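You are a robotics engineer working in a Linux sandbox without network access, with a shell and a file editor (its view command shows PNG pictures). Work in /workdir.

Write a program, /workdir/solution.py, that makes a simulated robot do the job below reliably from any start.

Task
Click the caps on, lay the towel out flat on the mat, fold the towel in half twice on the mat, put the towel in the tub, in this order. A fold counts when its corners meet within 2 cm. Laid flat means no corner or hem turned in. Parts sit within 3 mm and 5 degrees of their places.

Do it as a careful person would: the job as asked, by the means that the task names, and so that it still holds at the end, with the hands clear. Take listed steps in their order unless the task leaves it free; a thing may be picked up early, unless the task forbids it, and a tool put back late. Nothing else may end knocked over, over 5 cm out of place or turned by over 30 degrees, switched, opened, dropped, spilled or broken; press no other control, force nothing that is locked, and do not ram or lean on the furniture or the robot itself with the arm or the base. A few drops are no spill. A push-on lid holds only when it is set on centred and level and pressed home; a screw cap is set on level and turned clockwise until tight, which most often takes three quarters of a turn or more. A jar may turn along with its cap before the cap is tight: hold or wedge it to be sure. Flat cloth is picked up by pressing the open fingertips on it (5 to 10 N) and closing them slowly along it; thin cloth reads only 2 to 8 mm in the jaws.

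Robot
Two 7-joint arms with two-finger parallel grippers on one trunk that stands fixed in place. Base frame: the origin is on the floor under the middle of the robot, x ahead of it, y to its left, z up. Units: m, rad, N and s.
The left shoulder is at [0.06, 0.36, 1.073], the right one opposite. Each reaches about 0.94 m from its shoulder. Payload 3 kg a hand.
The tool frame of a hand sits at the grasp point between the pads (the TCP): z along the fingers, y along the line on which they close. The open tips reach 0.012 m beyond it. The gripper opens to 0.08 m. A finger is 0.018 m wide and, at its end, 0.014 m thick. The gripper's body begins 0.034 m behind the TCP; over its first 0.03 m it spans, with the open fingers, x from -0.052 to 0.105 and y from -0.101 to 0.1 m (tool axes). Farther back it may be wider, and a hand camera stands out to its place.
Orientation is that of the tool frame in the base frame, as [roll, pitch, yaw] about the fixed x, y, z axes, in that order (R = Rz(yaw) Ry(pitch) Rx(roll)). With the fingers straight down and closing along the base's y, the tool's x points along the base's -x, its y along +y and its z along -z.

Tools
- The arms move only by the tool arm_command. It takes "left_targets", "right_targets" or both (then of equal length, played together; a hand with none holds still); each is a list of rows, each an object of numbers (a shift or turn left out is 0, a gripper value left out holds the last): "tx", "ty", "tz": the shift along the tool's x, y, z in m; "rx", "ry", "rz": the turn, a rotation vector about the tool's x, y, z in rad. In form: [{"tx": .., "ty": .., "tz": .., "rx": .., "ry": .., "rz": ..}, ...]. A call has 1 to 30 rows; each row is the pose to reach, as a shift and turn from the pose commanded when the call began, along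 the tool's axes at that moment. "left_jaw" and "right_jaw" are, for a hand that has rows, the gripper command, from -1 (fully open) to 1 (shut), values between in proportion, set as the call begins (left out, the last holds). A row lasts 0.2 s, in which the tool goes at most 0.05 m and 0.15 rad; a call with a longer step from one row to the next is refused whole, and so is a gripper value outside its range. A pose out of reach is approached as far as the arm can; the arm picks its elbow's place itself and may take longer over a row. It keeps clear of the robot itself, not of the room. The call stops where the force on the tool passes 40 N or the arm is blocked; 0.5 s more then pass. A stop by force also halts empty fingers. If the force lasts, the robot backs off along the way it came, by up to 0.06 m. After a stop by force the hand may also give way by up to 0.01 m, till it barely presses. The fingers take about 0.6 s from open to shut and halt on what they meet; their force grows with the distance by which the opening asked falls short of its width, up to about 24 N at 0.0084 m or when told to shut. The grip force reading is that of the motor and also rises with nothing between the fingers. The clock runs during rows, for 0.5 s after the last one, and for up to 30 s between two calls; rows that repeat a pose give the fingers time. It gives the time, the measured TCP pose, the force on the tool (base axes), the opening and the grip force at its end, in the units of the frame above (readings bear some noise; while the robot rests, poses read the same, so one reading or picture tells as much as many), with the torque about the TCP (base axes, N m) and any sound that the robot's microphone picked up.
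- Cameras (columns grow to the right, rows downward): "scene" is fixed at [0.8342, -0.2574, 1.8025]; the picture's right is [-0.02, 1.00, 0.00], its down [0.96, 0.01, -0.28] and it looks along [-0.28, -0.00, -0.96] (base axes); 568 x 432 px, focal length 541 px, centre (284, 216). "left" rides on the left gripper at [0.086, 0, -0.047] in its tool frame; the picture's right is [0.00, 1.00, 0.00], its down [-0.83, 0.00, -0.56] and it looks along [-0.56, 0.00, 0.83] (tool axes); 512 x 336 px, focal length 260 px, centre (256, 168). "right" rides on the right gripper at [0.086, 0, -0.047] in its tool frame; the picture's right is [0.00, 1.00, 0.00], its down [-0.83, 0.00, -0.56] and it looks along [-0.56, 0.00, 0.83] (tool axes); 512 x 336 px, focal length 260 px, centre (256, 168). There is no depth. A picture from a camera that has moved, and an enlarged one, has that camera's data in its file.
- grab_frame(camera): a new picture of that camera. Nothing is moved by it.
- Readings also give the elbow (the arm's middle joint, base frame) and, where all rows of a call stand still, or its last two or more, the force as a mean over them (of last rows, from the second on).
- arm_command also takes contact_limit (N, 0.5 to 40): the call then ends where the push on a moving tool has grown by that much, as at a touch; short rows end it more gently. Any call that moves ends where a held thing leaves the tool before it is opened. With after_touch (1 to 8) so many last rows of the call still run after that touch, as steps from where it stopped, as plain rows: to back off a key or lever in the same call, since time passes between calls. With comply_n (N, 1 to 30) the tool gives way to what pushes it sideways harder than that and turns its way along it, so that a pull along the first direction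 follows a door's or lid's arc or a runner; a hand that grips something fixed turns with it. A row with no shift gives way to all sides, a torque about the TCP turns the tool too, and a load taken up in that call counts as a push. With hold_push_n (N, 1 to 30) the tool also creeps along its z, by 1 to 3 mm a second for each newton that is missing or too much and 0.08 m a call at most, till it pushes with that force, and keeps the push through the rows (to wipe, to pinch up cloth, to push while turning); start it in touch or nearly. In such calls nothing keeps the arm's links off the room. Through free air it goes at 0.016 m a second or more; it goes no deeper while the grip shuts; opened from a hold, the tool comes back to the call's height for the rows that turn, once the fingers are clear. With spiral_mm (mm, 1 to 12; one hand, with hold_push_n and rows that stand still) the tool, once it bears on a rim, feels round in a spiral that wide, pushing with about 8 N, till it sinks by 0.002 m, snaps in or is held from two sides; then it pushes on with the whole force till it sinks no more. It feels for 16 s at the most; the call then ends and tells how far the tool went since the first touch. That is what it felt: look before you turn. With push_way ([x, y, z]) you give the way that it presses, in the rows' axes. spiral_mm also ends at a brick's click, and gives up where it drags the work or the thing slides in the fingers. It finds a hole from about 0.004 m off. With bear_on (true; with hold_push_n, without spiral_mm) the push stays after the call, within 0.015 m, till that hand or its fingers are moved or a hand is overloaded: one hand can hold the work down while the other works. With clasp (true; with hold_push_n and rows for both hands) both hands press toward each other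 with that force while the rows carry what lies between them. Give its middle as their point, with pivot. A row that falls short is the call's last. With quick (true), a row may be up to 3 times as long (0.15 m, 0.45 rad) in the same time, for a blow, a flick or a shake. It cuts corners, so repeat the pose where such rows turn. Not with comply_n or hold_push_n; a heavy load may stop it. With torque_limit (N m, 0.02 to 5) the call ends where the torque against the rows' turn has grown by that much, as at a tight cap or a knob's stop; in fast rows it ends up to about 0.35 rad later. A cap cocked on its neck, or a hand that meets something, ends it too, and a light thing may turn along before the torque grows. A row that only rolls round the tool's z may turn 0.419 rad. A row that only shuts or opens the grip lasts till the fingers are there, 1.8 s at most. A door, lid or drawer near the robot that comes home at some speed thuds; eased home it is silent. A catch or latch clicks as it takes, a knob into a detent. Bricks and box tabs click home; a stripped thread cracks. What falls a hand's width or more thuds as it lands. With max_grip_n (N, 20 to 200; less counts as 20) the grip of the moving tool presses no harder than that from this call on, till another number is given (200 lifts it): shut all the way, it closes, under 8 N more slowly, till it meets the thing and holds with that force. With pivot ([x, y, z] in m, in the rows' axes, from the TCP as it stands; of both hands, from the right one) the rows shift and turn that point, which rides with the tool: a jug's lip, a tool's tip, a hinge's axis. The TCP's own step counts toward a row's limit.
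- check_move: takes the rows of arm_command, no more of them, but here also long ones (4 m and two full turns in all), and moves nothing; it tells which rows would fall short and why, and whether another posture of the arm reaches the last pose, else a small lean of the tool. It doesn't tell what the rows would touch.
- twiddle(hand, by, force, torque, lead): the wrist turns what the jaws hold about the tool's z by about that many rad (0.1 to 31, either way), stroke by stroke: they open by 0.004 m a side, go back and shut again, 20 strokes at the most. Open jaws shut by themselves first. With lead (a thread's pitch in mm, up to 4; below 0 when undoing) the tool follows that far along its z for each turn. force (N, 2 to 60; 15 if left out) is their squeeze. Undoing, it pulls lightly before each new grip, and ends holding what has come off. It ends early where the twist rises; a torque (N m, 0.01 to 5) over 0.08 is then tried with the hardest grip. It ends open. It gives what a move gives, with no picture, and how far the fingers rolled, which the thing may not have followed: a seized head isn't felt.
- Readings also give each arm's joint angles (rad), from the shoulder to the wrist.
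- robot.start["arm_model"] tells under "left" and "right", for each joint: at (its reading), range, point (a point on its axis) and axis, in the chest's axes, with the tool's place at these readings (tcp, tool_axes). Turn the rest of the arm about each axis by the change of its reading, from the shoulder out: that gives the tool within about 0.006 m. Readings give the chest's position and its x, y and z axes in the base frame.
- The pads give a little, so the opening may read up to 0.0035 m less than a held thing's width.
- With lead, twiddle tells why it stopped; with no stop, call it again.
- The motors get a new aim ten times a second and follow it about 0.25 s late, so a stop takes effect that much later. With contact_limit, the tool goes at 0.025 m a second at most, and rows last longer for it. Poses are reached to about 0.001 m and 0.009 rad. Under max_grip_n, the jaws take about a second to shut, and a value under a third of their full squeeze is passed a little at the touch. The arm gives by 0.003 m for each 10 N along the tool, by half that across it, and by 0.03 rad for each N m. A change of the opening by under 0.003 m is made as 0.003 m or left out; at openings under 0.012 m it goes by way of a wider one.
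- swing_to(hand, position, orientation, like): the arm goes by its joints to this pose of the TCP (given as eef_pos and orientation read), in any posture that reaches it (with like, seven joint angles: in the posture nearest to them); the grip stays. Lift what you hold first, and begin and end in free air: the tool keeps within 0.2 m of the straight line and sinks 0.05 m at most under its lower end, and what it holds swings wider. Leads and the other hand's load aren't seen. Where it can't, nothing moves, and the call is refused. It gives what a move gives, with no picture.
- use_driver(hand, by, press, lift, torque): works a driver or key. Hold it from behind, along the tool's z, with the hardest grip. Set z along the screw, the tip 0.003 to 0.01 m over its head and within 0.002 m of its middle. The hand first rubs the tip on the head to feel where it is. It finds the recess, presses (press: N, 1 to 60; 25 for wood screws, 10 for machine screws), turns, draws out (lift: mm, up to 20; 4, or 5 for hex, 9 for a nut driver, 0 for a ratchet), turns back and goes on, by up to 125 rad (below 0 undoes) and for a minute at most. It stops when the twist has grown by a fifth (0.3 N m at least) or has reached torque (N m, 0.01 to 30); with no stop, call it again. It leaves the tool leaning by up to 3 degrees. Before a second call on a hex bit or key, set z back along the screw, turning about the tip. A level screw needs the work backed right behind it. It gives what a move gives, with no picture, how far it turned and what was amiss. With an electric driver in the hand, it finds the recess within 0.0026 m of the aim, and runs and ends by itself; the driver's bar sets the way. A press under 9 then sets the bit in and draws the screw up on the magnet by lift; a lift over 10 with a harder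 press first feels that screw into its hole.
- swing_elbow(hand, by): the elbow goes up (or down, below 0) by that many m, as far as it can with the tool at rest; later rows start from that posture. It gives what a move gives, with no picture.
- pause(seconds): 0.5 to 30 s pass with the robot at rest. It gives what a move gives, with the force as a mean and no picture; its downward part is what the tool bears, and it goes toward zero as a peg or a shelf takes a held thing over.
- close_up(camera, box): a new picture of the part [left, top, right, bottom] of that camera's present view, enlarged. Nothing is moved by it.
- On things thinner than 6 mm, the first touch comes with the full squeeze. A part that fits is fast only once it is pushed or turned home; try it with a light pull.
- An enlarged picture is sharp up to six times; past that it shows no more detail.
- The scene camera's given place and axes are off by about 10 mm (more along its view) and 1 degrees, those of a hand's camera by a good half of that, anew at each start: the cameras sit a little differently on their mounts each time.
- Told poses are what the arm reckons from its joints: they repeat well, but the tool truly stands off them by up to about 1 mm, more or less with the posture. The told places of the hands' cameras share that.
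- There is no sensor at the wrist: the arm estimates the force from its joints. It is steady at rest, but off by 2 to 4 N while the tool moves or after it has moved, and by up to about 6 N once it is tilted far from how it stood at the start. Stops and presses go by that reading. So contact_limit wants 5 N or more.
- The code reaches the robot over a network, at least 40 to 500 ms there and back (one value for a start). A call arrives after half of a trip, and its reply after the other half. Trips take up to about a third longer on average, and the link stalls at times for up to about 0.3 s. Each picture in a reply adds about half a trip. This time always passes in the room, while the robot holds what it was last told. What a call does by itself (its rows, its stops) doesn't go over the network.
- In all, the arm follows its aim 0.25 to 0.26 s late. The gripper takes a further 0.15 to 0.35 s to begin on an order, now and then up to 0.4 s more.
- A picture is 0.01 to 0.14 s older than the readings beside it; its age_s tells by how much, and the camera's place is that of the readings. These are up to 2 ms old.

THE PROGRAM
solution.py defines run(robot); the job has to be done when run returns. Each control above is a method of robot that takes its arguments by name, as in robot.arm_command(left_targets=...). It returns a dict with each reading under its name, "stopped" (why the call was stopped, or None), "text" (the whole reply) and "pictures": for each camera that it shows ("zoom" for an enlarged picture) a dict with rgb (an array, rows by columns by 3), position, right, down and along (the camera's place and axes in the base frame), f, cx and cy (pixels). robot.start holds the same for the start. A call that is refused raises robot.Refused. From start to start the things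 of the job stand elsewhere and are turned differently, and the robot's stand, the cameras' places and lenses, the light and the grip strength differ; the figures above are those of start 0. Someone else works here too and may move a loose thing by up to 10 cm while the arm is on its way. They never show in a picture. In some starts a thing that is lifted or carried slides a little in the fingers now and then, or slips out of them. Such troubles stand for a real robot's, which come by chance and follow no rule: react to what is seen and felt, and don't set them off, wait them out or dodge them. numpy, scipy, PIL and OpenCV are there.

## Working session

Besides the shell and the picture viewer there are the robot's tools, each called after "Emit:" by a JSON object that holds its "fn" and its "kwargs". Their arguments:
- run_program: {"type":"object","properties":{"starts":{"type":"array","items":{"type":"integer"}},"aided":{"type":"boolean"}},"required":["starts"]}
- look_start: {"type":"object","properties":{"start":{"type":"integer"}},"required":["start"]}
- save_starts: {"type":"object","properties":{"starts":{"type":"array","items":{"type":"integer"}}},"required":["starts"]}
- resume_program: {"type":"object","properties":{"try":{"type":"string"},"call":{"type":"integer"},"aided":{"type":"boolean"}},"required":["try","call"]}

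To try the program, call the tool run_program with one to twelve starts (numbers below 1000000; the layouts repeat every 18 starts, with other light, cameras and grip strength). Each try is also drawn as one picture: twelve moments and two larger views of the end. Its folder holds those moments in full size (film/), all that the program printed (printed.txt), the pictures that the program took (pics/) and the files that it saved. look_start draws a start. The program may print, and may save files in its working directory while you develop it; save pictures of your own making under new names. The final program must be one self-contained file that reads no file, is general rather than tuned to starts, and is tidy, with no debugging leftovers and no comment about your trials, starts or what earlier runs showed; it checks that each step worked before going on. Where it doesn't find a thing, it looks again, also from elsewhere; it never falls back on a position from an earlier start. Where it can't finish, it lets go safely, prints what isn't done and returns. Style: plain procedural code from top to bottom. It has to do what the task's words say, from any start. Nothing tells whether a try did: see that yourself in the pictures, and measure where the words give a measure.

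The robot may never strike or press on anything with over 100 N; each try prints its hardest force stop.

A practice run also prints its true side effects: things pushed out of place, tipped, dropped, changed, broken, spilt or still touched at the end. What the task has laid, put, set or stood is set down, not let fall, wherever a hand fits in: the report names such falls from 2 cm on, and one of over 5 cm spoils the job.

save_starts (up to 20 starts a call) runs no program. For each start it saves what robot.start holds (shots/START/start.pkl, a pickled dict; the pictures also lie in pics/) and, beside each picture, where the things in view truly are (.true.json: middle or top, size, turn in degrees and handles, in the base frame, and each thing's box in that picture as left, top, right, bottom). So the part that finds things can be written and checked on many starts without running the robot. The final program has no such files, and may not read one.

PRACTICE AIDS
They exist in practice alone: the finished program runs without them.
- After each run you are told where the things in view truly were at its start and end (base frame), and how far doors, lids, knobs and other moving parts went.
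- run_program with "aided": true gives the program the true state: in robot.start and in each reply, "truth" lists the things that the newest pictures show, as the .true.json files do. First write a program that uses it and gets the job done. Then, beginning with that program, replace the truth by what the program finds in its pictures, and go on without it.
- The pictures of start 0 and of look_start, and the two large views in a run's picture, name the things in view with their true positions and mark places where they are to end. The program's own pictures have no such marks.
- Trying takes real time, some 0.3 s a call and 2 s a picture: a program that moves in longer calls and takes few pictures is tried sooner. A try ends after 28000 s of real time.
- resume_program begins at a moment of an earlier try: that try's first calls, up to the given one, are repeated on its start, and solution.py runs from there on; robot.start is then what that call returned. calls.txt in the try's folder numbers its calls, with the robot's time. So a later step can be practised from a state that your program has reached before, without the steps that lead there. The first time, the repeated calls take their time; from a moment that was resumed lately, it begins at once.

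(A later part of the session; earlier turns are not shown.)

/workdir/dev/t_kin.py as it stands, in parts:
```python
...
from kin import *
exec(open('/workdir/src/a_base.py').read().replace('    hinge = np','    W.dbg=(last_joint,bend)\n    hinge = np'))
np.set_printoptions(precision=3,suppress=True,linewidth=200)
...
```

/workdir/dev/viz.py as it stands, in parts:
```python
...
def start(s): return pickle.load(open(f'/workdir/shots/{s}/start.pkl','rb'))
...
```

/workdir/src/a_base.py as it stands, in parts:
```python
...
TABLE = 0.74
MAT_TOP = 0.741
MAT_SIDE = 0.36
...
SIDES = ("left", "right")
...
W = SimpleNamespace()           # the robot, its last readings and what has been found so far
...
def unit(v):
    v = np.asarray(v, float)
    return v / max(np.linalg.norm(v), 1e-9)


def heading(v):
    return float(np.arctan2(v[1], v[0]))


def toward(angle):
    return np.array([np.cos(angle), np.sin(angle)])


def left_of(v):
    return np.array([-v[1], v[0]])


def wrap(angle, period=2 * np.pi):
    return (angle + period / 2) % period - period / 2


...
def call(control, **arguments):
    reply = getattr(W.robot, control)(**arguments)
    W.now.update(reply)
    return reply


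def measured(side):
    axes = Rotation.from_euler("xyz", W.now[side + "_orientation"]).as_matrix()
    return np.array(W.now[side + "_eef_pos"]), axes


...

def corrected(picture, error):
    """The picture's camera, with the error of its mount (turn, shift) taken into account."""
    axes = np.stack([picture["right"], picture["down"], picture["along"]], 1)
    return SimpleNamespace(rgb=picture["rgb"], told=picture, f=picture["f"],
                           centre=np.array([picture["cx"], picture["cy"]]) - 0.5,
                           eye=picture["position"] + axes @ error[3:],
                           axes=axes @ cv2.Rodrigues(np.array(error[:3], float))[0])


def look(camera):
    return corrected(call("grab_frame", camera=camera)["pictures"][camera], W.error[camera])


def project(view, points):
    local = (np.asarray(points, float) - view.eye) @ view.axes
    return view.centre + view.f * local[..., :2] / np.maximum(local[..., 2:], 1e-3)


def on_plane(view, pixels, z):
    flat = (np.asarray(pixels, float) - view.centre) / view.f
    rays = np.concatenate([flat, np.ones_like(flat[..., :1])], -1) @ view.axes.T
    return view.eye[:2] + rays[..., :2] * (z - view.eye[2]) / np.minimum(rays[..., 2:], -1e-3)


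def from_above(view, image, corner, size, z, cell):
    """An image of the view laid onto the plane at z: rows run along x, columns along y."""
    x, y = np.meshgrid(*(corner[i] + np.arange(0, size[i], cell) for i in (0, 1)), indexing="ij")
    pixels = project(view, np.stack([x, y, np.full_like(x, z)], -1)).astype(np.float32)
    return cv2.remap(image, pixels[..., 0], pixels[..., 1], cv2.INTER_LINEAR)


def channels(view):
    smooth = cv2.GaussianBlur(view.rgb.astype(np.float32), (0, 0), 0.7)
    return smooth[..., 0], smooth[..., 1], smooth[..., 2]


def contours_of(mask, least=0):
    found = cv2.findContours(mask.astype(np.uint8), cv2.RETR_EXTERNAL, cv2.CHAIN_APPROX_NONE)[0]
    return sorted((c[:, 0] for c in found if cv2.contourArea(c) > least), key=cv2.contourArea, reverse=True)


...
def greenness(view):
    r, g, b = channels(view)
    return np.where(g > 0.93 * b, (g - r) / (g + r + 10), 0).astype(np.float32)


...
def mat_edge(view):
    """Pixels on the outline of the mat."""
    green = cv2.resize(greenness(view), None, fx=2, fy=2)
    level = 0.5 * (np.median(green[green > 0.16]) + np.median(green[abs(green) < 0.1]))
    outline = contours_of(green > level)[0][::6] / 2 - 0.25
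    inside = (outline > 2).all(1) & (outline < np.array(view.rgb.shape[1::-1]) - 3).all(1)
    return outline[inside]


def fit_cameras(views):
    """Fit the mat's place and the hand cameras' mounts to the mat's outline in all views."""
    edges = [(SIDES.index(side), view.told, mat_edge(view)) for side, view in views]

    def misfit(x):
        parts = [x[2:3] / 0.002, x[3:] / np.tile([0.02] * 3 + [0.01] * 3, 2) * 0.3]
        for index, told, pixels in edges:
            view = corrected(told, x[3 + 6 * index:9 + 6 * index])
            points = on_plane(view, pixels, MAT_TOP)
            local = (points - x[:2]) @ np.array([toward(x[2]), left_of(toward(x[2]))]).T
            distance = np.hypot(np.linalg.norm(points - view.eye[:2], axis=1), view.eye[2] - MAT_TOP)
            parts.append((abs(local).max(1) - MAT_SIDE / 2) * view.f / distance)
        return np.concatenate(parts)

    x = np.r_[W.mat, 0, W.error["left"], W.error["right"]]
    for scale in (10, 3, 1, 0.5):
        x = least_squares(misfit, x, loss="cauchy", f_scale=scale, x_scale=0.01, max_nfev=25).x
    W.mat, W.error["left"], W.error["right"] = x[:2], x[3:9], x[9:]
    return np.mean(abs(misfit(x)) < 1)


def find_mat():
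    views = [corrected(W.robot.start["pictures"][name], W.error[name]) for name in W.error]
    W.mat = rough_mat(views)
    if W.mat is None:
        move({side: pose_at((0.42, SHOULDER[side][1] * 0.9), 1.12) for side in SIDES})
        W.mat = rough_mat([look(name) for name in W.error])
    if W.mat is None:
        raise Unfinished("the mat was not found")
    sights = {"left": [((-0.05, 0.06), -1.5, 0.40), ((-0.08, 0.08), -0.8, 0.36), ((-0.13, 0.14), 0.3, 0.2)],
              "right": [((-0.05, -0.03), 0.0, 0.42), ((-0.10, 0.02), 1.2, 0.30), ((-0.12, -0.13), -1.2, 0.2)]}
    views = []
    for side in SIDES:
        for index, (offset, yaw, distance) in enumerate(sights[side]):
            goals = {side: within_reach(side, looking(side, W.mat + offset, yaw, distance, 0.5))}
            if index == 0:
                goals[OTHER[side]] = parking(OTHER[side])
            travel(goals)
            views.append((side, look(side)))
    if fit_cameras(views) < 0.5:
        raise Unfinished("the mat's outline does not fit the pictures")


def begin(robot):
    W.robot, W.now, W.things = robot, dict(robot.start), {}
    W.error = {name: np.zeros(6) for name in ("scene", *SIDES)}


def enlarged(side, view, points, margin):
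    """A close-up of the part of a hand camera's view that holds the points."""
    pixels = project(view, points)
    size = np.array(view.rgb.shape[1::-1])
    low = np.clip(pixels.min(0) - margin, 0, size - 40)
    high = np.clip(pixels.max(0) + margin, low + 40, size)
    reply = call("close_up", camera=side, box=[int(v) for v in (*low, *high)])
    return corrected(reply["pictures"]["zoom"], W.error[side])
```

View /workdir/pics/m.png

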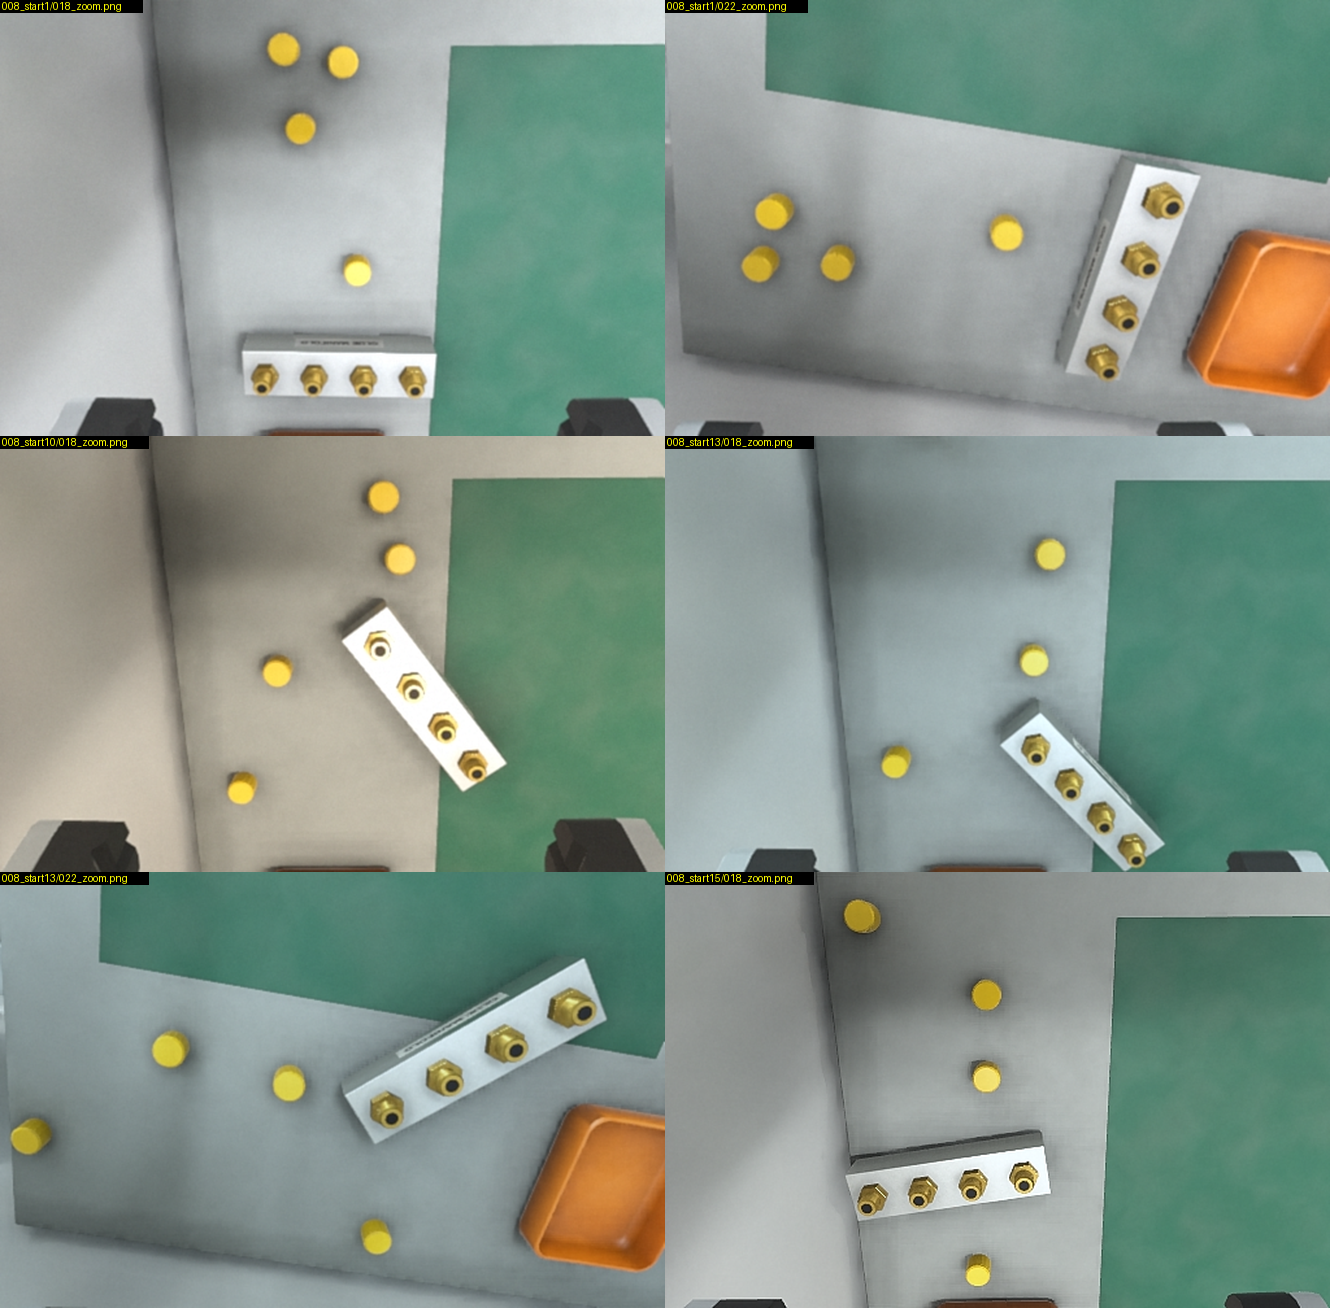

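```bash
cd /workdir; cat dev/viz.py; cat > dev/off.py <<'E'
# offline harness: load the sources into one namespace
import glob, json, pickle, sys
import numpy as np
from PIL import Image
src = ''.join(open(f).read() for f in sorted(glob.glob('/workdir/src/[a-y]_*.py')))
exec(compile(src, 'src', 'exec'), globals())
np.set_printoptions(precision=4, suppress=True, linewidth=200)
def pic(path):
    d = json.load(open(path[:-4] + '.json'))
    d = {k: (np.array(v) if isinstance(v, list) else v) for k, v in d.items()}
    d['rgb'] = np.array(Image.open(path).convert('RGB'))
    return d
def load(run):
    vars(W).update(pickle.load(open(f'/workdir/runs/{run}/state.pkl', 'rb')))
def logs(run):
    return [json.loads(l) for l in open(f'/workdir/runs/{run}/log.jsonl')]
def say(*a): print(*a)
E
python3 - <<'E'
exec(open('/workdir/dev/off.py').read())
def white_of(rgb):
    px = cv2.blur(rgb.astype(np.float32),(5,5))[::4,::4].reshape(-1,3)
    px = px[(px.min(1)>50)&(px.max(1)<245)]
    tint = px/px.mean(1,keepdims=True)
    white=np.ones(3)
    for spread in (0.16,0.08,0.04):
        sel=abs(tint-white).max(1)<spread
        white=np.median(tint[sel],0)
    return white, sel.mean()
for s in (1,10,13,15):
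    for f in sorted(glob.glob(f'runs/008_start{s}/pics/*right.png'))+sorted(glob.glob(f'runs/008_start{s}/pics/*left.png')):
        print(s,f[-13:],*white_of(pic(f)['rgb']))
for s in range(18):
    st=pickle.load(open(f'shots/{s}/start.pkl','rb'))
    print(s,*[white_of(st['pictures'][c]['rgb']) for c in ('left','right')])
E
```

```text
import pickle, json, numpy as np, cv2
from PIL import Image
def truth(s):
    T={}
    for c in ['scene','left','right']:
        for t in json.load(open(f'/workdir/shots/{s}/pics/000_{c}.true.json'))['things']:
            T[(t['name'],str(t.get('centre',t.get('top'))))]=t
    return list(T.values())
def start(s): return pickle.load(open(f'/workdir/shots/{s}/start.pkl','rb'))
def loadpic(path):
    p=json.load(open(path.replace('.png','.json')))
    p={k:(np.array(v) if isinstance(v,list) else v) for k,v in p.items()}
    p['rgb']=np.array(Image.open(path).convert('RGB')); return p
def proj(p,P):
    d=np.asarray(P,float)-p['position']
    z=d@p['along']
    return np.stack([p['cx']+p['f']*(d@p['right'])/z,p['cy']+p['f']*(d@p['down'])/z],-1)
def ortho(p,x0,x1,y0,y1,z,res):
    xs=np.arange(x0,x1,res); ys=np.arange(y0,y1,res)
    X,Y=np.meshgrid(xs,ys,indexing='ij')
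    uv=proj(p,np.stack([X,Y,np.full_like(X,z)],-1)).astype(np.float32)-0.5
    return cv2.remap(p['rgb'],uv[...,0],uv[...,1],cv2.INTER_LINEAR)
1 000_right.png [0.9911 1.0064 1.0059] 0.7428232033260741
1 010_right.png [0.9781 1.0076 1.0134] 0.6546947660037598
1 012_right.png [0.9756 1.0071 1.0165] 0.39056034000671064
1 015_right.png [0.9798 1.0084 1.0128] 0.5323592769504543
1 017_right.png [0.9861 1.0072 1.0081] 0.7099703661217857
1 021_right.png [0.983  1.0064 1.0103] 0.7320136655948553
1 /000_left.png [0.9979 1.0031 0.9987] 0.4983419689119171
1 /002_left.png [0.9969 1.0029 0.9995] 0.5885851419031719
1 /005_left.png [0.9968 1.0041 0.9983] 0.5557884231536926
1 /007_left.png [0.9945 1.0043 1.0009] 0.41451030172834685
10 000_right.png [1.0548 1.0182 0.9285] 0.7607862407862408
10 010_right.png [1.0537 1.0197 0.9264] 0.6408127381068672
10 012_right.png [1.0484 1.0185 0.9315] 0.40554880070741683
10 015_right.png [1.0534 1.0202 0.927 ] 0.5129371623542792
10 017_right.png [1.0576 1.0185 0.9248] 0.6993852865357922
10 021_right.png [1.0581 1.0184 0.9231] 0.7467454436210695
10 /000_left.png [1.108  1.0086 0.8845] 0.41833484986351227
10 /002_left.png [1.1078 1.0084 0.8846] 0.5537419156144133
10 /005_left.png [1.1084 1.0093 0.8823] 0.5100110675118221
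10 /007_left.png [1.1032 1.0093 0.8874] 0.40991125735367434
13 000_right.png [0.9437 1.028  1.0309] 0.7415011459129106
13 010_right.png [0.9298 1.0292 1.0393] 0.630144983944731
13 012_right.png [0.9256 1.028  1.0465] 0.3880208333333333
13 015_right.png [0.9291 1.0305 1.0395] 0.47850194552529185
13 017_right.png [0.9366 1.0292 1.0332] 0.7067087155963303
13 021_right.png [0.9341 1.0284 1.0356] 0.733227941902974
13 /000_left.png [1.0069 1.01   0.9822] 0.6421250784354737
13 /002_left.png [1.0053 1.0099 0.9849] 0.560704550220172
13 /005_left.png [1.0039 1.0111 0.9848] 0.5470121186794819
13 /007_left.png [0.9984 1.0105 0.991 ] 0.3520669291338583
15 000_right.png [0.9848 1.0175 0.9993] 0.5658230331567589
15 010_right.png [0.9806 1.0178 1.0012] 0.6176941553242594
15 012_right.png [0.9798 1.0174 1.0027] 0.40364892583396306
15 015_right.png [0.9837 1.0196 0.9985] 0.47570480130857307
15 017_right.png [0.9846 1.0156 1.0006] 0.6958031837916063
15 021_right.png [0.984  1.0162 1.0005] 0.7231384795549917
15 /000_left.png [1.0088 1.0102 0.9827] 0.6653084982537835
15 /002_left.png [1.0076 1.0109 0.9818] 0.5845395749923006
15 /005_left.png [1.0074 1.0113 0.9812] 0.5569620253164557
15 /007_left.png [1.007  1.0118 0.9814] 0.3934161365242856
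0 (array([1.0518, 1.0267, 0.9221], dtype=float32), np.float64(0.5712820512820512)) (array([1.0647, 1.0281, 0.907 ], dtype=float32), np.float64(0.7755303404045387))
1 (array([0.9979, 1.0031, 0.9987], dtype=float32), np.float64(0.4983419689119171)) (array([0.9911, 1.0064, 1.0059], dtype=float32), np.float64(0.7428232033260741))
2 (array([0.9953, 1.0165, 0.9888], dtype=float32), np.float64(0.477765726681128)) (array([1.0125, 1.0055, 0.9812], dtype=float32), np.float64(0.6912592592592592))
3 (array([0.9959, 1.0207, 0.9838], dtype=float32), np.float64(0.46547884187082406)) (array([1.0059, 1.0172, 0.9772], dtype=float32), np.float64(0.6921047488762947))
4 (array([1.035 , 1.0206, 0.9441], dtype=float32), np.float64(0.6899200983405039)) (array([1.0269, 1.028 , 0.945 ], dtype=float32), np.float64(0.45882814800274807))
5 (array([1.0455, 1.0319, 0.9224], dtype=float32), np.float64(0.47746071133167906)) (array([1.0471, 1.029 , 0.926 ], dtype=float32), np.float64(0.7568117909434694))
6 (array([1.0477, 1.0149, 0.938 ], dtype=float32), np.float64(0.6273621394629241)) (array([1.091 , 1.0077, 0.9021], dtype=float32), np.float64(0.5904975073761318))
7 (array([1.0348, 1.0229, 0.9421], dtype=float32), np.float64(0.4941752857920523)) (array([1.016 , 1.0253, 0.9602], dtype=float32), np.float64(0.7040235525024534))
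8 (array([1.0741, 1.0132, 0.9127], dtype=float32), np.float64(0.4646170442286947)) (array([1.0517, 1.0151, 0.9321], dtype=float32), np.float64(0.6543713062971266))
9 (array([0.9607, 1.0231, 1.0165], dtype=float32), np.float64(0.4520190023752969)) (array([1.0052, 1.0183, 0.9763], dtype=float32), np.float64(0.7067588624853915))
10 (array([1.108 , 1.0086, 0.8845], dtype=float32), np.float64(0.41833484986351227)) (array([1.0548, 1.0182, 0.9285], dtype=float32), np.float64(0.7607862407862408))
11 (array([1.0319, 1.0095, 0.9587], dtype=float32), np.float64(0.46808510638297873)) (array([1.0278, 1.0243, 0.9486], dtype=float32), np.float64(0.703264385844525))
12 (array([1.1136, 1.0095, 0.8772], dtype=float32), np.float64(0.5333651096282174)) (array([1.0509, 1.0117, 0.9372], dtype=float32), np.float64(0.7401984867839245))
13 (array([1.0069, 1.01  , 0.9822], dtype=float32), np.float64(0.6421250784354737)) (array([0.9437, 1.028 , 1.0309], dtype=float32), np.float64(0.7415011459129106))
14 (array([0.992 , 1.0111, 0.9965], dtype=float32), np.float64(0.59860183639399)) (array([0.9968, 1.0046, 0.9997], dtype=float32), np.float64(0.7297742466815231))
15 (array([1.0088, 1.0102, 0.9827], dtype=float32), np.float64(0.6653084982537835)) (array([0.9848, 1.0175, 0.9993], dtype=float32), np.float64(0.5658230331567589))
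16 (array([1.0217, 1.03  , 0.9483], dtype=float32), np.float64(0.5776313036200041)) (array([1.0719, 1.0211, 0.907 ], dtype=float32), np.float64(0.6340522358527899))
17 (array([1.048 , 1.0188, 0.933 ], dtype=float32), np.float64(0.49033765130600976)) (array([0.9766, 1.0262, 0.9968], dtype=float32), np.float64(0.6844318404068062))
```

```bash
cd /workdir; python3 - <<'E'
import re
s=open('src/a_base.py').read()
s=s.replace('''def corrected(picture, error):
    """The picture's camera, with the error of its mount (turn, shift) taken into account."""
    axes = np.stack([picture["right"], picture["down"], picture["along"]], 1)
    return SimpleNamespace(rgb=picture["rgb"], told=picture, f=picture["f"],''','''def colour_cast(rgb):
    """The tint that a camera gives to the grey things which fill most of its view."""
    pixels = cv2.blur(rgb.astype(np.float32), (5, 5))[::4, ::4].reshape(-1, 3)
    pixels = pixels[(pixels.min(1) > 50) & (pixels.max(1) < 245)]
    tints, cast = pixels / pixels.mean(1, keepdims=True), np.ones(3, np.float32)
    for spread in (0.16, 0.08, 0.04):
        grey = abs(tints - cast).max(1) < spread
        if grey.sum() > 100:
            cast = np.median(tints[grey], 0)
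    return cast


def corrected(picture, camera, error=None):
    """A picture with its camera's true place, from the error of the mount (turn, shift)."""
    error = W.error[camera] if error is None else error
    axes = np.stack([picture["right"], picture["down"], picture["along"]], 1)
    return SimpleNamespace(rgb=picture["rgb"], told=picture, camera=camera, f=picture["f"],''')
s=s.replace('''["pictures"][camera], W.error[camera])''','''["pictures"][camera], camera)''')
s=s.replace('''    smooth = cv2.GaussianBlur(view.rgb.astype(np.float32), (0, 0), 0.7)
''','''    smooth = cv2.GaussianBlur(view.rgb.astype(np.float32), (0, 0), 0.7) / W.cast[view.camera]
''')
s=s.replace('''    green = cv2.resize(greenness(view), None, fx=2, fy=2)
    level = 0.5 * (np.median(green[green > 0.16]) + np.median(green[abs(green) < 0.1]))
    outline = contours_of(green > level)[0][::6] / 2 - 0.25
''','''    r, g, _ = channels(view)
    excess = (g - r) * cv2.dilate(np.uint8(greenness(view) > 0.16), np.ones((5, 5)))
    plateau = cv2.dilate(cv2.blur(excess, (3, 3)), np.ones((9, 9)))
    outline = contours_of(cv2.resize(excess - 0.5 * plateau, None, fx=2, fy=2) > 0)[0][::6] / 2 - 0.25
''')
s=s.replace('''    edges = [(SIDES.index(side), view.told, mat_edge(view)) for side, view in views]
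''','''    edges = [(SIDES.index(view.camera), view.told, mat_edge(view)) for view in views]
''')
s=s.replace("view = corrected(told, x[3 + 6 * index:9 + 6 * index])","view = corrected(told, SIDES[index], x[3 + 6 * index:9 + 6 * index])")
s=s.replace('''corrected(W.robot.start["pictures"][name], W.error[name])''','''corrected(W.robot.start["pictures"][name], name)''')
s=s.replace("views.append((side, look(side)))","views.append(look(side))")
s=s.replace('''    W.error = {name: np.zeros(6) for name in ("scene", *SIDES)}
''','''    W.error = {name: np.zeros(6) for name in ("scene", *SIDES)}
    W.cast = {name: colour_cast(robot.start["pictures"][name]["rgb"]) for name in W.error}
''')
i=s.index('def enlarged(')
s=s[:i].rstrip()+'\n'
s=s.replace('''def project(view, points):''','''def close_look(camera, points, margin):
    """An enlarged picture of the part of a hand camera's view that holds the points."""
    position, axes = measured(camera)
    eye, sight = W.mount[camera]
    view = SimpleNamespace(eye=position + axes @ eye, axes=axes @ sight, f=W.lens[camera].f,
                           centre=W.lens[camera].centre)
    pixels, size = project(view, points), np.array(W.lens[camera].rgb.shape[1::-1])
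    low = np.clip(pixels.min(0) - margin, 0, size - 40)
    high = np.clip(pixels.max(0) + margin, low + 40, size)
    reply = call("close_up", camera=camera, box=[int(v) for v in (*low, *high)])
    return corrected(reply["pictures"]["zoom"], camera)


def project(view, points):''')
open('src/a_base.py','w').write(s)
E
python3 - <<'E'
import re
s=open('/workdir/src/a_base.py').read()
s=s.replace('''    position, axes = measured(camera)
    eye, sight = W.mount[camera]
    view = SimpleNamespace(eye=position + axes @ eye, axes=axes @ sight, f=W.lens[camera].f,
                           centre=W.lens[camera].centre)
    pixels, size = project(view, points), np.array(W.lens[camera].rgb.shape[1::-1])
''','''    view = expected_view(camera, *measured(camera))
    pixels, size = project(view, points), np.array(view.rgb.shape[1::-1])
''')
s=s.replace('''def close_look(camera''','''def expected_view(side, position, axes):
    """The camera of a hand whose tool is at this position, with these axes."""
    start = W.robot.start
    view = corrected(start["pictures"][side], side)
    turn = axes @ Rotation.from_euler("xyz", start[side + "_orientation"]).as_matrix().T
    view.eye, view.axes = position + turn @ (view.eye - start[side + "_eef_pos"]), turn @ view.axes
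    return view


def close_look(camera''')
open('/workdir/src/a_base.py','w').write(s)
E
cat > src/b_caps.py <<'E'


# ---------------------------------------------------------------- finding caps and ports

CAP_RADIUS = 0.010
CAP_HEIGHT = 0.017
PORT_TOP = 0.7875
PORT_PLACES = 0.036 * np.array([-1.5, -0.5, 0.5, 1.5])
MANIFOLD = np.array([[-0.075, 0.075, -0.02, 0.02, 0.77],
                     *([place - 0.01, place + 0.01, -0.01, 0.01, 0.793] for place in PORT_PLACES)])


def yellow(view):
    """Where a picture shows the yellow of the caps or the brass of the ports."""
    r, g, b = channels(view)
    return (np.minimum(r, g) - b > 0.22 * np.maximum(r, g) + 4) & (g > 0.68 * r) & (g < 1.1 * r)


def disc_mean(image, radius, inner=0.0):
    """The mean of an image over a disc or ring (in cells) round each point."""
    span = np.arange(-int(radius), int(radius) + 1)
    distance = np.hypot(*np.meshgrid(span, span))
    kernel = np.float32((distance <= radius) & (distance >= inner))
    return cv2.filter2D(np.float32(image), -1, kernel / kernel.sum(), borderType=cv2.BORDER_CONSTANT)


def cylinder_mask(view, xy, low, high, radius):
    """The pixels that an upright cylinder covers."""
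    rim = xy + radius * toward(np.linspace(0, 2 * np.pi, 16, endpoint=False)).T
    pixels = project(view, np.vstack([np.c_[rim, [z] * 16] for z in (low, high)]))
    mask = np.zeros(view.rgb.shape[:2], np.uint8)
    return cv2.fillConvexPoly(mask, cv2.convexHull(np.int32(np.clip(pixels, -1e4, 1e4) * 8)), 1, shift=3) > 0


def find_bore(view, near, within=0.004):
    """The middle of an open port's dark bore near a point, or None."""
    cell, half = 0.00025, within + 0.008
    corner = near - half
    r, g, _ = channels(view)
    light = from_above(view, r + g, corner, (2 * half,) * 2, PORT_TOP, cell)
    core, rim = disc_mean(light, 0.002 / cell), disc_mean(light, 0.0062 / cell, 0.0046 / cell)
    offsets = np.stack(np.indices(light.shape), -1) * cell - half
    darkness = np.where(np.linalg.norm(offsets, axis=-1) < within, core / (rim + 1), 9)
    best = np.unravel_index(darkness.argmin(), light.shape)
    if darkness[best] > 0.6 or core[best] == 0:
        return None
    middle = offsets[best]
    for _ in range(3):
        inside = np.linalg.norm(offsets - middle, axis=-1) < 0.0046
        middle = offsets[inside & (light < 0.7 * core[best] + 0.3 * rim[best])].mean(0)
    return near + middle


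def find_ports(view):
    """The four ports, capped or not, as the evenly spaced row of yellow spots; or None."""
    cell, corner = 0.001, W.mat + [-0.3, -0.42]
    spots = from_above(view, np.float32(yellow(view)), corner, (0.56, 0.5), PORT_TOP - 0.008, cell)
    score = cv2.GaussianBlur(disc_mean(spots, 9) - disc_mean(spots, 20, 14), (0, 0), 2)
    peaks = corner + cell * np.argwhere((score == cv2.dilate(score, np.ones((21, 21)))) & (score > 0.15))
    best, least = None, 0.005
    for a, b in itertools.combinations(peaks, 2):
        row = (a + b) / 2 + np.outer(PORT_PLACES, unit(b - a))
        apart = np.linalg.norm(row[:, None] - peaks, axis=-1)
        if apart.min(1).max() < least:
            best, least = peaks[apart.argmin(1)], apart.min(1).max()
    if best is None:
        return None
    bores = [find_bore(view, spot, 0.005) for spot in best]
    places = np.array([spot if bore is None else bore for spot, bore in zip(best, bores)])
    is_open = np.array([bore is not None for bore in bores])
    along = unit(PORT_PLACES @ places)
    middle = np.average(places - np.outer(PORT_PLACES, along), 0, 1 + 4 * is_open)
    W.things["manifold"] = (middle, heading(along), MANIFOLD)
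    return middle + np.outer(PORT_PLACES, along), is_open


def ports_now():
    middle, yaw, _ = W.things["manifold"]
    return middle + np.outer(PORT_PLACES, toward(yaw))


def find_caps(view):
    """The loose caps that a picture shows whole."""
    mask = yellow(view)
    for port in ports_now():
        mask &= ~cylinder_mask(view, port, 0.765, 0.793, 0.0125)
    caps = []
    for outline in contours_of(cv2.morphologyEx(np.uint8(mask), cv2.MORPH_OPEN, np.ones((3, 3))), 20):
        pixels = np.argwhere(cv2.fillConvexPoly(np.zeros(mask.shape, np.uint8), cv2.convexHull(outline), 1))
        xy = on_plane(view, pixels.mean(0)[::-1], TABLE + CAP_HEIGHT / 2)
        expected = cylinder_mask(view, xy, TABLE, TABLE + CAP_HEIGHT, CAP_RADIUS)
        share = len(pixels) / max(expected.sum(), 1)
        if 0.5 < share < 1.6 and xy[0] - W.mat[0] < 0.21:
            caps.append((xy, share))
    return caps
E
python3 - <<'E'
exec(open('/workdir/dev/off.py').read())
for s in (1,10,13,15):
    run=f'008_start{s}'; load(run)
    P=lambda n: pic(f'/workdir/runs/{run}/pics/{n}.png')
    W.cast={c:colour_cast(P('000_'+c)['rgb']) for c in W.error}
    T=[t for d in logs(run) if d['n']==17 for t in d['r'].get('truth',[])]
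    M=np.array([t for d in logs(run)[:1] for t in d['r']['truth'] if t['name']=='mat'][0]['top'][:2])
    old=W.mat-M
    W.error={c:np.zeros(6) for c in W.error}; W.mat=W.mat+0.01
    q=fit_cameras([corrected(P(n),n[4:]) for n in ['002_left','005_left','007_left','010_right','012_right','015_right']])
    print(s,'mat',old,W.mat-M,q,W.error['right'])
    man=[t for t in T if t['name']=='glue manifold'][0]; caps=np.array([t['centre'][:2] for t in T if 'cap' in t['name']])
    for n in ['017_right','018_zoom','021_right','022_zoom']:
        v=corrected(P(n),'right'); r=find_ports(v)
        if r is None: print(n,None); continue
        b=[find_bore(v,p) for p in r[0]]
        print(n,W.things['manifold'][0]-man['centre'][:2],round(np.degrees(wrap(W.things['manifold'][1]-np.radians(man['yaw']),np.pi)),1),r[1], np.linalg.norm(np.diff(b,axis=0),axis=1) if all(x is not None for x in b) else '')
        print('    ',[(np.round(1000*(c-caps[np.linalg.norm(caps-c,axis=1).argmin()]),1).tolist(),round(float(sh),2)) for c,sh in find_caps(v)])
E
```

```text
1 mat [0.0001 0.0001] [-0.     -0.0002] 0.865047233468286 [ 0.0064 -0.0185  0.0075 -0.0023  0.0001 -0.0023]
017_right [ 0.0004 -0.0008] -0.1 [ True  True  True  True] [0.0382 0.0383 0.0381]
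     [([-1.5, -0.1], 1.07), ([-1.4, -0.2], 1.09), ([-1.2, -0.5], 1.07), ([0.0, -0.0], 0.88)]
018_zoom [ 0.0006 -0.0006] -0.0 [ True  True  True  True] [0.0383 0.0381 0.0383]
     [([-1.1, -0.3], 1.08), ([-1.3, 0.0], 1.15), ([-0.8, -0.5], 1.05), ([0.4, 0.4], 0.95)]
021_right [ 0.0007 -0.0005] -0.0 [ True  True  True  True] [0.0382 0.0383 0.0382]
     [([-1.9, -0.4], 1.0), ([-1.5, -0.2], 0.99), ([-1.4, -0.7], 1.02), ([0.1, -0.2], 0.98)]
022_zoom [ 0.0006 -0.0005] -0.0 [ True  True  True  True] [0.0383 0.0382 0.0383]
     [([-1.8, -0.3], 1.01), ([-1.4, 0.0], 1.03), ([0.1, -0.1], 1.01), ([-1.3, -0.5], 1.01)]
10 mat [0.0001 0.0002] [0.0002 0.0002] 0.7782805429864253 [ 0.0057 -0.0015  0.003   0.0037  0.0034 -0.0005]
017_right None
018_zoom None
021_right [ 0.0008 -0.0002] 0.2 [ True  True  True  True] [0.0385 0.0385 0.0386]
     [([-0.9, -0.3], 1.01), ([-0.5, -0.4], 1.04), ([0.6, -1.2], 0.94), ([2.6, -1.9], 0.98)]
022_zoom [ 0.0008 -0.0003] 0.2 [ True  True  True  True] [0.0384 0.0385 0.0387]
     [([-0.7, -0.3], 1.05), ([-0.4, -0.2], 1.04), ([0.6, -0.8], 1.0), ([2.6, -1.7], 1.01)]
13 mat [ 0.0013 -0.001 ] [ 0.0014 -0.0008] 0.8385800401875418 [ 0.0088 -0.0109 -0.0031 -0.0018 -0.0034 -0.0029]
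017_right [ 0.0006 -0.0012] -0.2 [ True  True  True  True] [0.0381 0.0383 0.0381]
     [([-1.6, -1.5], 1.03), ([0.9, -1.3], 1.0), ([1.3, -2.1], 0.98), ([1.0, -1.6], 0.9)]
018_zoom [ 0.0019 -0.0009] -0.2 [ True  True  True  True] [0.0383 0.0384 0.0383]
     [([1.8, -1.2], 1.02), ([2.6, -2.1], 1.0), ([2.0, -1.4], 0.96)]
021_right [ 0.0009 -0.0015] -0.1 [ True  True  True  True] [0.0382 0.0383 0.0383]
     [([-1.6, -2.4], 1.0), ([-0.0, -2.7], 0.98), ([0.7, -2.5], 1.01), ([1.2, -2.6], 0.97)]
022_zoom [ 0.0008 -0.0015] -0.1 [ True  True  True  True] [0.0382 0.0383 0.0383]
     [([-1.5, -2.4], 1.02), ([0.1, -2.6], 1.02), ([0.7, -2.4], 1.02), ([1.1, -2.2], 1.0)]
15 mat [0.0006 0.0005] [0.0006 0.0005] 0.9141891891891892 [ 0.0119  0.0073  0.0097  0.0026 -0.003   0.0065]
017_right [0.0013 0.0002] 0.5 [ True  True  True  True] [0.0382 0.038  0.0382]
     [([0.2, -0.7], 1.04), ([0.9, 0.2], 1.12), ([1.2, -0.5], 0.94), ([1.8, -0.3], 0.92)]
018_zoom [0.0013 0.0001] 0.5 [ True  True  True  True] [0.038  0.0381 0.038 ]
     [([0.3, -0.8], 1.05), ([1.0, -0.0], 1.06), ([1.4, -0.5], 1.0), ([2.0, -0.2], 0.97)]
021_right [ 0.001  -0.0001] 0.4 [ True  True  True  True] [0.038  0.0381 0.0379]
     [([0.4, -0.2], 1.01), ([-0.1, -0.7], 1.02), ([1.4, -0.8], 0.97), ([0.4, -0.9], 0.95)]
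022_zoom [0.0009 0.0001] 0.5 [ True  True  True  True] [0.0381 0.0381 0.038 ]
     [([0.2, -0.1], 1.03), ([0.0, -0.4], 1.01), ([1.2, -0.5], 1.0), ([0.6, -0.8], 1.01)]
```

```bash
cd /workdir; sed -i 's/PORT_PLACES = 0.036/PORT_PLACES = 0.038/' src/b_caps.py; python3 - <<'E'
exec(open('/workdir/dev/off.py').read())
for s in (1,10,13,15):
    run=f'008_start{s}'; load(run)
    P=lambda n: pic(f'/workdir/runs/{run}/pics/{n}.png')
    W.cast={c:colour_cast(P('000_'+c)['rgb']) for c in W.error}
    mt=[t for d in logs(run)[:1] for t in d['r']['truth'] if t['name']=='mat'][0]
    M=np.array(mt['top'][:2]); print(mt)
    views=[corrected(P(n),n[4:]) for n in ['002_left','005_left','007_left','010_right','012_right','015_right']]
    edges = [(SIDES.index(view.camera), view.told, mat_edge(view)) for view in views]
    for name,free in [('none',[]),('size',[0,1]),('k',[2,3]),('f',[4,5]),('kf',[2,3,4,5]),('all',[0,1,2,3,4,5])]:
        def misfit(x):
            e=np.zeros(6); e[free]=x[15:]
            parts = [x[2:3] / 0.002, x[3:15] / np.tile([0.02] * 3 + [0.01] * 3, 2) * 0.3]
            for index, told, pixels in edges:
                view = corrected(told, SIDES[index], x[3 + 6 * index:9 + 6 * index])
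                u=(pixels-view.centre)/view.f
                u=u*(1+e[4+index]+e[2+index]*(u**2).sum(1,keepdims=True))
                points = on_plane(view, view.centre+view.f*u, MAT_TOP)
                local = (points - x[:2]) @ np.array([toward(x[2]), left_of(toward(x[2]))]).T
                distance = np.hypot(np.linalg.norm(points - view.eye[:2], axis=1), view.eye[2] - MAT_TOP)
                parts.append((abs(local)-e[:2] - MAT_SIDE / 2).max(1) * view.f / distance)
            return np.concatenate(parts)
        x = np.r_[W.mat, 0, W.error["left"], W.error["right"],np.zeros(len(free))]
        for scale in (3, 1, 0.5):
            r = least_squares(misfit, x, loss="cauchy", f_scale=scale, x_scale=0.01, max_nfev=25); x=r.x
        print(s,name,round(r.cost,1),round(np.median(abs(misfit(x))),3),x[:2]-M,x[15:],x[9:15])
E
```

```text
{'name': 'mat', 'top': [0.54, -0.155, 0.741], 'size': [0.36, 0.36], 'yaw': -90.0}
1 none 227.5 0.23 [-0.     -0.0002] [] [ 0.0064 -0.0185  0.0075 -0.0023  0.0001 -0.0023]
1 size 207.7 0.161 [-0.0012 -0.0004] [-0.0021 -0.0022] [ 0.0052 -0.0195  0.0059 -0.0019 -0.0009  0.0016]
1 k 221.2 0.225 [-0.0004 -0.0006] [-0.006  -0.0129] [ 0.0074 -0.02    0.0096 -0.0021  0.0001 -0.0045]
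1 f 212.4 0.181 [ 0.0003 -0.0003] [0.0215 0.0095] [ 0.0072 -0.0192  0.009  -0.0024  0.0002  0.0008]
1 kf 211.1 0.174 [ 0.0003 -0.0007] [ 0.0036 -0.0041  0.0243  0.0072] [ 0.007  -0.0202  0.0114 -0.0024  0.0001 -0.0006]
1 all 205.7 0.154 [-0.0009 -0.0006] [-0.0018 -0.002   0.0049 -0.0002  0.0054  0.0033] [ 0.0057 -0.02    0.0076 -0.002  -0.0008  0.0022]
{'name': 'mat', 'top': [0.64, -0.305, 0.741], 'size': [0.36, 0.36], 'yaw': -90.0}
10 none 343.1 0.214 [0.0002 0.0002] [] [ 0.0057 -0.0015  0.003   0.0037  0.0034 -0.0005]
10 size 335.9 0.196 [0.0004 0.0003] [ 0.     -0.0007] [ 0.003  -0.0015  0.0036  0.0037  0.0022  0.0005]
10 k 340.7 0.217 [0.     0.0001] [-0.0004 -0.0084] [ 0.0056 -0.0017  0.0038  0.0038  0.0033 -0.0014]
10 f 335.9 0.191 [0.0008 0.0003] [0.0166 0.0114] [ 0.0066 -0.001   0.0026  0.0034  0.0039  0.0043]
10 kf 76.1 0.212 [-0.0559 -0.0062] [-0.0116 -0.02   -0.965  -0.9622] [ -0.0024  -0.1641  -0.0835   2.019   -0.137  -11.8002]
10 all 18.2 0.073 [-0.1359 -0.0508] [-0.1693 -0.1687  0.0025 -0.0058 -1.0007 -0.9888] [ 0.0763 -0.1743 -0.6226  0.4684 -0.0188 -2.2032]
{'name': 'mat', 'top': [0.54, -0.155, 0.741], 'size': [0.36, 0.36], 'yaw': -90.0}
13 none 271.9 0.274 [ 0.0014 -0.0008] [] [ 0.0088 -0.0109 -0.0031 -0.0018 -0.0034 -0.0029]
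13 size 263.9 0.232 [ 0.0014 -0.0006] [-0.0003 -0.0008] [ 0.0064 -0.0108 -0.0031 -0.0018 -0.0045 -0.0016]
13 k 267.4 0.251 [ 0.0009 -0.001 ] [ 0.002  -0.0132] [ 0.0091 -0.0114 -0.0015 -0.0018 -0.0037 -0.0049]
13 f 264.2 0.223 [ 0.0017 -0.0008] [0.0203 0.0039] [ 0.0079 -0.0108 -0.0003 -0.0021 -0.0037 -0.0014]
13 kf 261.6 0.217 [ 0.0015 -0.0013] [ 0.0078 -0.0057  0.0211 -0.0003] [ 0.0073 -0.0119  0.0025 -0.0019 -0.0041 -0.0038]
13 all 259.9 0.205 [ 0.0021 -0.0012] [ 0.0008  0.0005  0.0079 -0.0049  0.0228  0.0021] [ 0.0069 -0.0121  0.0024 -0.0019 -0.0041 -0.0039]
{'name': 'mat', 'top': [0.54, -0.355, 0.741], 'size': [0.36, 0.36], 'yaw': -90.0}
15 none 153.7 0.161 [0.0006 0.0005] [] [ 0.0119  0.0073  0.0097  0.0026 -0.003   0.0065]
15 size 148.0 0.145 [0.     0.0004] [-0.0012 -0.0012] [ 0.0111  0.007   0.0091  0.0027 -0.0036  0.0086]
15 k 151.3 0.159 [0.0004 0.0003] [ 0.0009 -0.0064] [ 0.0122  0.0064  0.0107  0.0028 -0.003   0.0054]
15 f 144.8 0.13 [0.0008 0.0006] [0.0116 0.0082] [ 0.0127  0.0073  0.01    0.0024 -0.0028  0.0091]
15 kf 144.7 0.131 [0.0008 0.0006] [ 0.0013 -0.0012  0.0111  0.0078] [ 0.0127  0.0071  0.0103  0.0025 -0.0028  0.0087]
15 all 144.4 0.128 [0.0007 0.0006] [-0.0002 -0.0003  0.0017 -0.0003  0.0083  0.0075] [ 0.0124  0.0072  0.0096  0.0025 -0.0029  0.0092]
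```

```bash
cd /workdir; python3 - <<'E'
exec(open('/workdir/dev/off.py').read())
for s in (1,10,13,15):
    run=f'008_start{s}'; load(run)
    P=lambda n: pic(f'/workdir/runs/{run}/pics/{n}.png')
    W.cast={c:colour_cast(P('000_'+c)['rgb']) for c in W.error}
    mt=[t for d in logs(run)[:1] for t in d['r']['truth'] if t['name']=='mat'][0]
    T=[t for d in logs(run) if d['n']==17 for t in d['r'].get('truth',[])]
    caps=np.array([t['centre'][:2] for t in T if 'cap' in t['name']])
    M=np.array(mt['top'][:2])
    views=[corrected(P(n),n[4:]) for n in ['002_left','005_left','007_left','010_right','012_right','015_right']]
    edges = [(SIDES.index(view.camera), view.told, mat_edge(view)) for view in views]
    E0=dict(W.error); M0=W.mat
    for name,free,fix in [('none',[],0),('bias',[0,1],0),('fix.25',[],0.25),('fix.5',[],0.5),('f',[4,5],0.25)]:
        def misfit(x):
            e=np.zeros(6); e[free]=x[15:]
            parts = [x[2:3] / 0.002, x[3:15] / np.tile([0.02] * 3 + [0.01] * 3, 2) * 0.3, e[4:]/0.01]
            for index, told, pixels in edges:
                view = corrected(told, SIDES[index], x[3 + 6 * index:9 + 6 * index])
                view.f*=1+e[4+index]
                points = on_plane(view, pixels, MAT_TOP)
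                local = (points - x[:2]) @ np.array([toward(x[2]), left_of(toward(x[2]))]).T
                distance = np.hypot(np.linalg.norm(points - view.eye[:2], axis=1), view.eye[2] - MAT_TOP)
                parts.append((abs(local) - MAT_SIDE / 2).max(1) * view.f / distance+100*e[index]+fix)
            return np.concatenate(parts)
        x = np.r_[M0, 0, E0["left"], E0["right"],np.zeros(len(free))]
        for scale in (3, 1, 0.5):
            r = least_squares(misfit, x, loss="cauchy", f_scale=scale, x_scale=0.01, max_nfev=25); x=r.x
        W.error['right']=x[9:15]
        v=corrected(P('022_zoom'),'right')
        if name=='f': v.f*=1+x[-1]
        find_ports(v)
        print(s,name,round(r.cost,1),round(np.median(abs(misfit(x))),3),x[:2]-M,x[15:],x[9:15], [np.round(1000*(c-caps[np.linalg.norm(caps-c,axis=1).argmin()]),1).tolist() for c,sh in find_caps(v)])
E
```

```text
1 none 227.5 0.23 [-0.     -0.0002] [] [ 0.0064 -0.0185  0.0075 -0.0023  0.0001 -0.0023] [[-1.8, -0.3], [-1.4, 0.0], [0.1, -0.1], [-1.3, -0.5]]
1 bias 207.0 0.165 [-0.0004 -0.0002] [0.0093 0.0095] [ 0.0068 -0.0187  0.0059 -0.0024 -0.      0.0003] [[-1.1, -0.4], [-0.5, 0.2], [-0.4, 0.0], [-0.9, -0.3]]
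1 fix.25 219.0 0.204 [-0.0001 -0.0003] [] [ 0.0065 -0.0189  0.0078 -0.0023  0.0001 -0.0016] [[-1.7, -0.2], [-1.3, 0.1], [-0.1, -0.1], [-1.3, -0.4]]
1 fix.5 212.2 0.177 [-0.0002 -0.0004] [] [ 0.0066 -0.0191  0.0077 -0.0023  0.     -0.001 ] [[-1.6, -0.2], [-1.1, 0.2], [-0.2, -0.1], [-1.3, -0.3]]
1 f 209.5 0.172 [ 0.0001 -0.0002] [-0.0166 -0.0063] [ 0.0069 -0.0191  0.0083 -0.0024  0.0001  0.0004] [[-1.8, -0.1], [-1.5, 0.2], [-0.2, -0.1], [-1.5, -0.3]]
10 none 343.1 0.213 [0.0002 0.0002] [] [ 0.0057 -0.0015  0.003   0.0037  0.0034 -0.0005] [[-0.7, -0.3], [-0.4, -0.2], [0.6, -0.8], [2.6, -1.7]]
10 bias 334.3 0.185 [0.0001 0.0003] [0.0058 0.0087] [ 0.0056 -0.0009  0.0007  0.0035  0.0035  0.003 ] [[0.5, -1.2], [0.4, -1.2], [0.7, -0.6], [1.7, -0.9]]
10 fix.25 338.8 0.201 [0.0002 0.0003] [] [ 0.0055 -0.0009  0.0024  0.0036  0.0034  0.0007] [[-0.2, -0.6], [-0.1, -0.6], [0.7, -0.7], [2.4, -1.5]]
10 fix.5 335.8 0.199 [0.0002 0.0003] [] [ 0.0055 -0.0007  0.0015  0.0035  0.0034  0.0017] [[0.1, -0.8], [0.1, -0.8], [0.7, -0.6], [2.2, -1.2]]
10 f 334.2 0.191 [0.0006 0.0004] [-0.0111 -0.009 ] [ 0.0064 -0.0008  0.0016  0.0034  0.0038  0.0043] [[-0.0, -1.0], [0.0, -1.0], [0.6, -0.9], [2.3, -1.5]]
13 none 271.9 0.274 [ 0.0014 -0.0008] [] [ 0.0088 -0.0109 -0.0031 -0.0018 -0.0034 -0.0029] [[-1.5, -2.4], [0.1, -2.6], [0.7, -2.4], [1.1, -2.2]]
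13 bias 263.3 0.22 [ 0.0014 -0.0006] [0.005 0.009] [ 0.0089 -0.0103 -0.0047 -0.002  -0.0033  0.0001] [[0.1, -2.5], [0.7, -3.2], [0.7, -2.7], [0.4, -1.4]]
13 fix.25 266.7 0.259 [ 0.0013 -0.0007] [] [ 0.0086 -0.0102 -0.0028 -0.002  -0.0035 -0.0022] [[-1.0, -2.2], [0.3, -2.7], [0.7, -2.4], [0.9, -2.0]]
13 fix.5 264.0 0.239 [ 0.0013 -0.0006] [] [ 0.0085 -0.01   -0.0031 -0.0021 -0.0035 -0.0014] [[-0.6, -2.2], [0.4, -2.8], [0.7, -2.4], [0.7, -1.8]]
13 f 262.4 0.221 [ 0.0016 -0.0008] [-0.0161 -0.0006] [ 0.0075 -0.0107 -0.0006 -0.0021 -0.0039 -0.0018] [[-1.2, -1.8], [0.2, -2.5], [0.6, -2.4], [0.5, -2.3]]
15 none 153.7 0.161 [0.0006 0.0005] [] [ 0.0119  0.0073  0.0097  0.0026 -0.003   0.0065] [[0.2, -0.1], [0.0, -0.4], [1.2, -0.5], [0.6, -0.8]]
15 bias 144.7 0.133 [0.0004 0.0006] [0.0041 0.0061] [ 0.0121  0.0074  0.0085  0.0025 -0.003   0.0081] [[0.5, -0.1], [0.7, 0.1], [0.3, -0.1], [0.6, -0.6]]
15 fix.25 147.7 0.142 [0.0005 0.0005] [] [ 0.0119  0.0074  0.0092  0.0026 -0.003   0.0071] [[0.3, -0.1], [0.3, -0.2], [0.8, -0.3], [0.6, -0.7]]
15 fix.5 145.0 0.134 [0.0005 0.0006] [] [ 0.012   0.0074  0.0087  0.0025 -0.003   0.0078] [[0.5, -0.1], [0.6, -0.0], [0.5, -0.2], [0.6, -0.6]]
15 f 144.3 0.128 [0.0007 0.0006] [-0.0059 -0.0052] [ 0.0125  0.0075  0.0091  0.0024 -0.0029  0.0088] [[0.3, -0.1], [0.2, -0.2], [0.8, -0.3], [0.5, -0.7]]
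```

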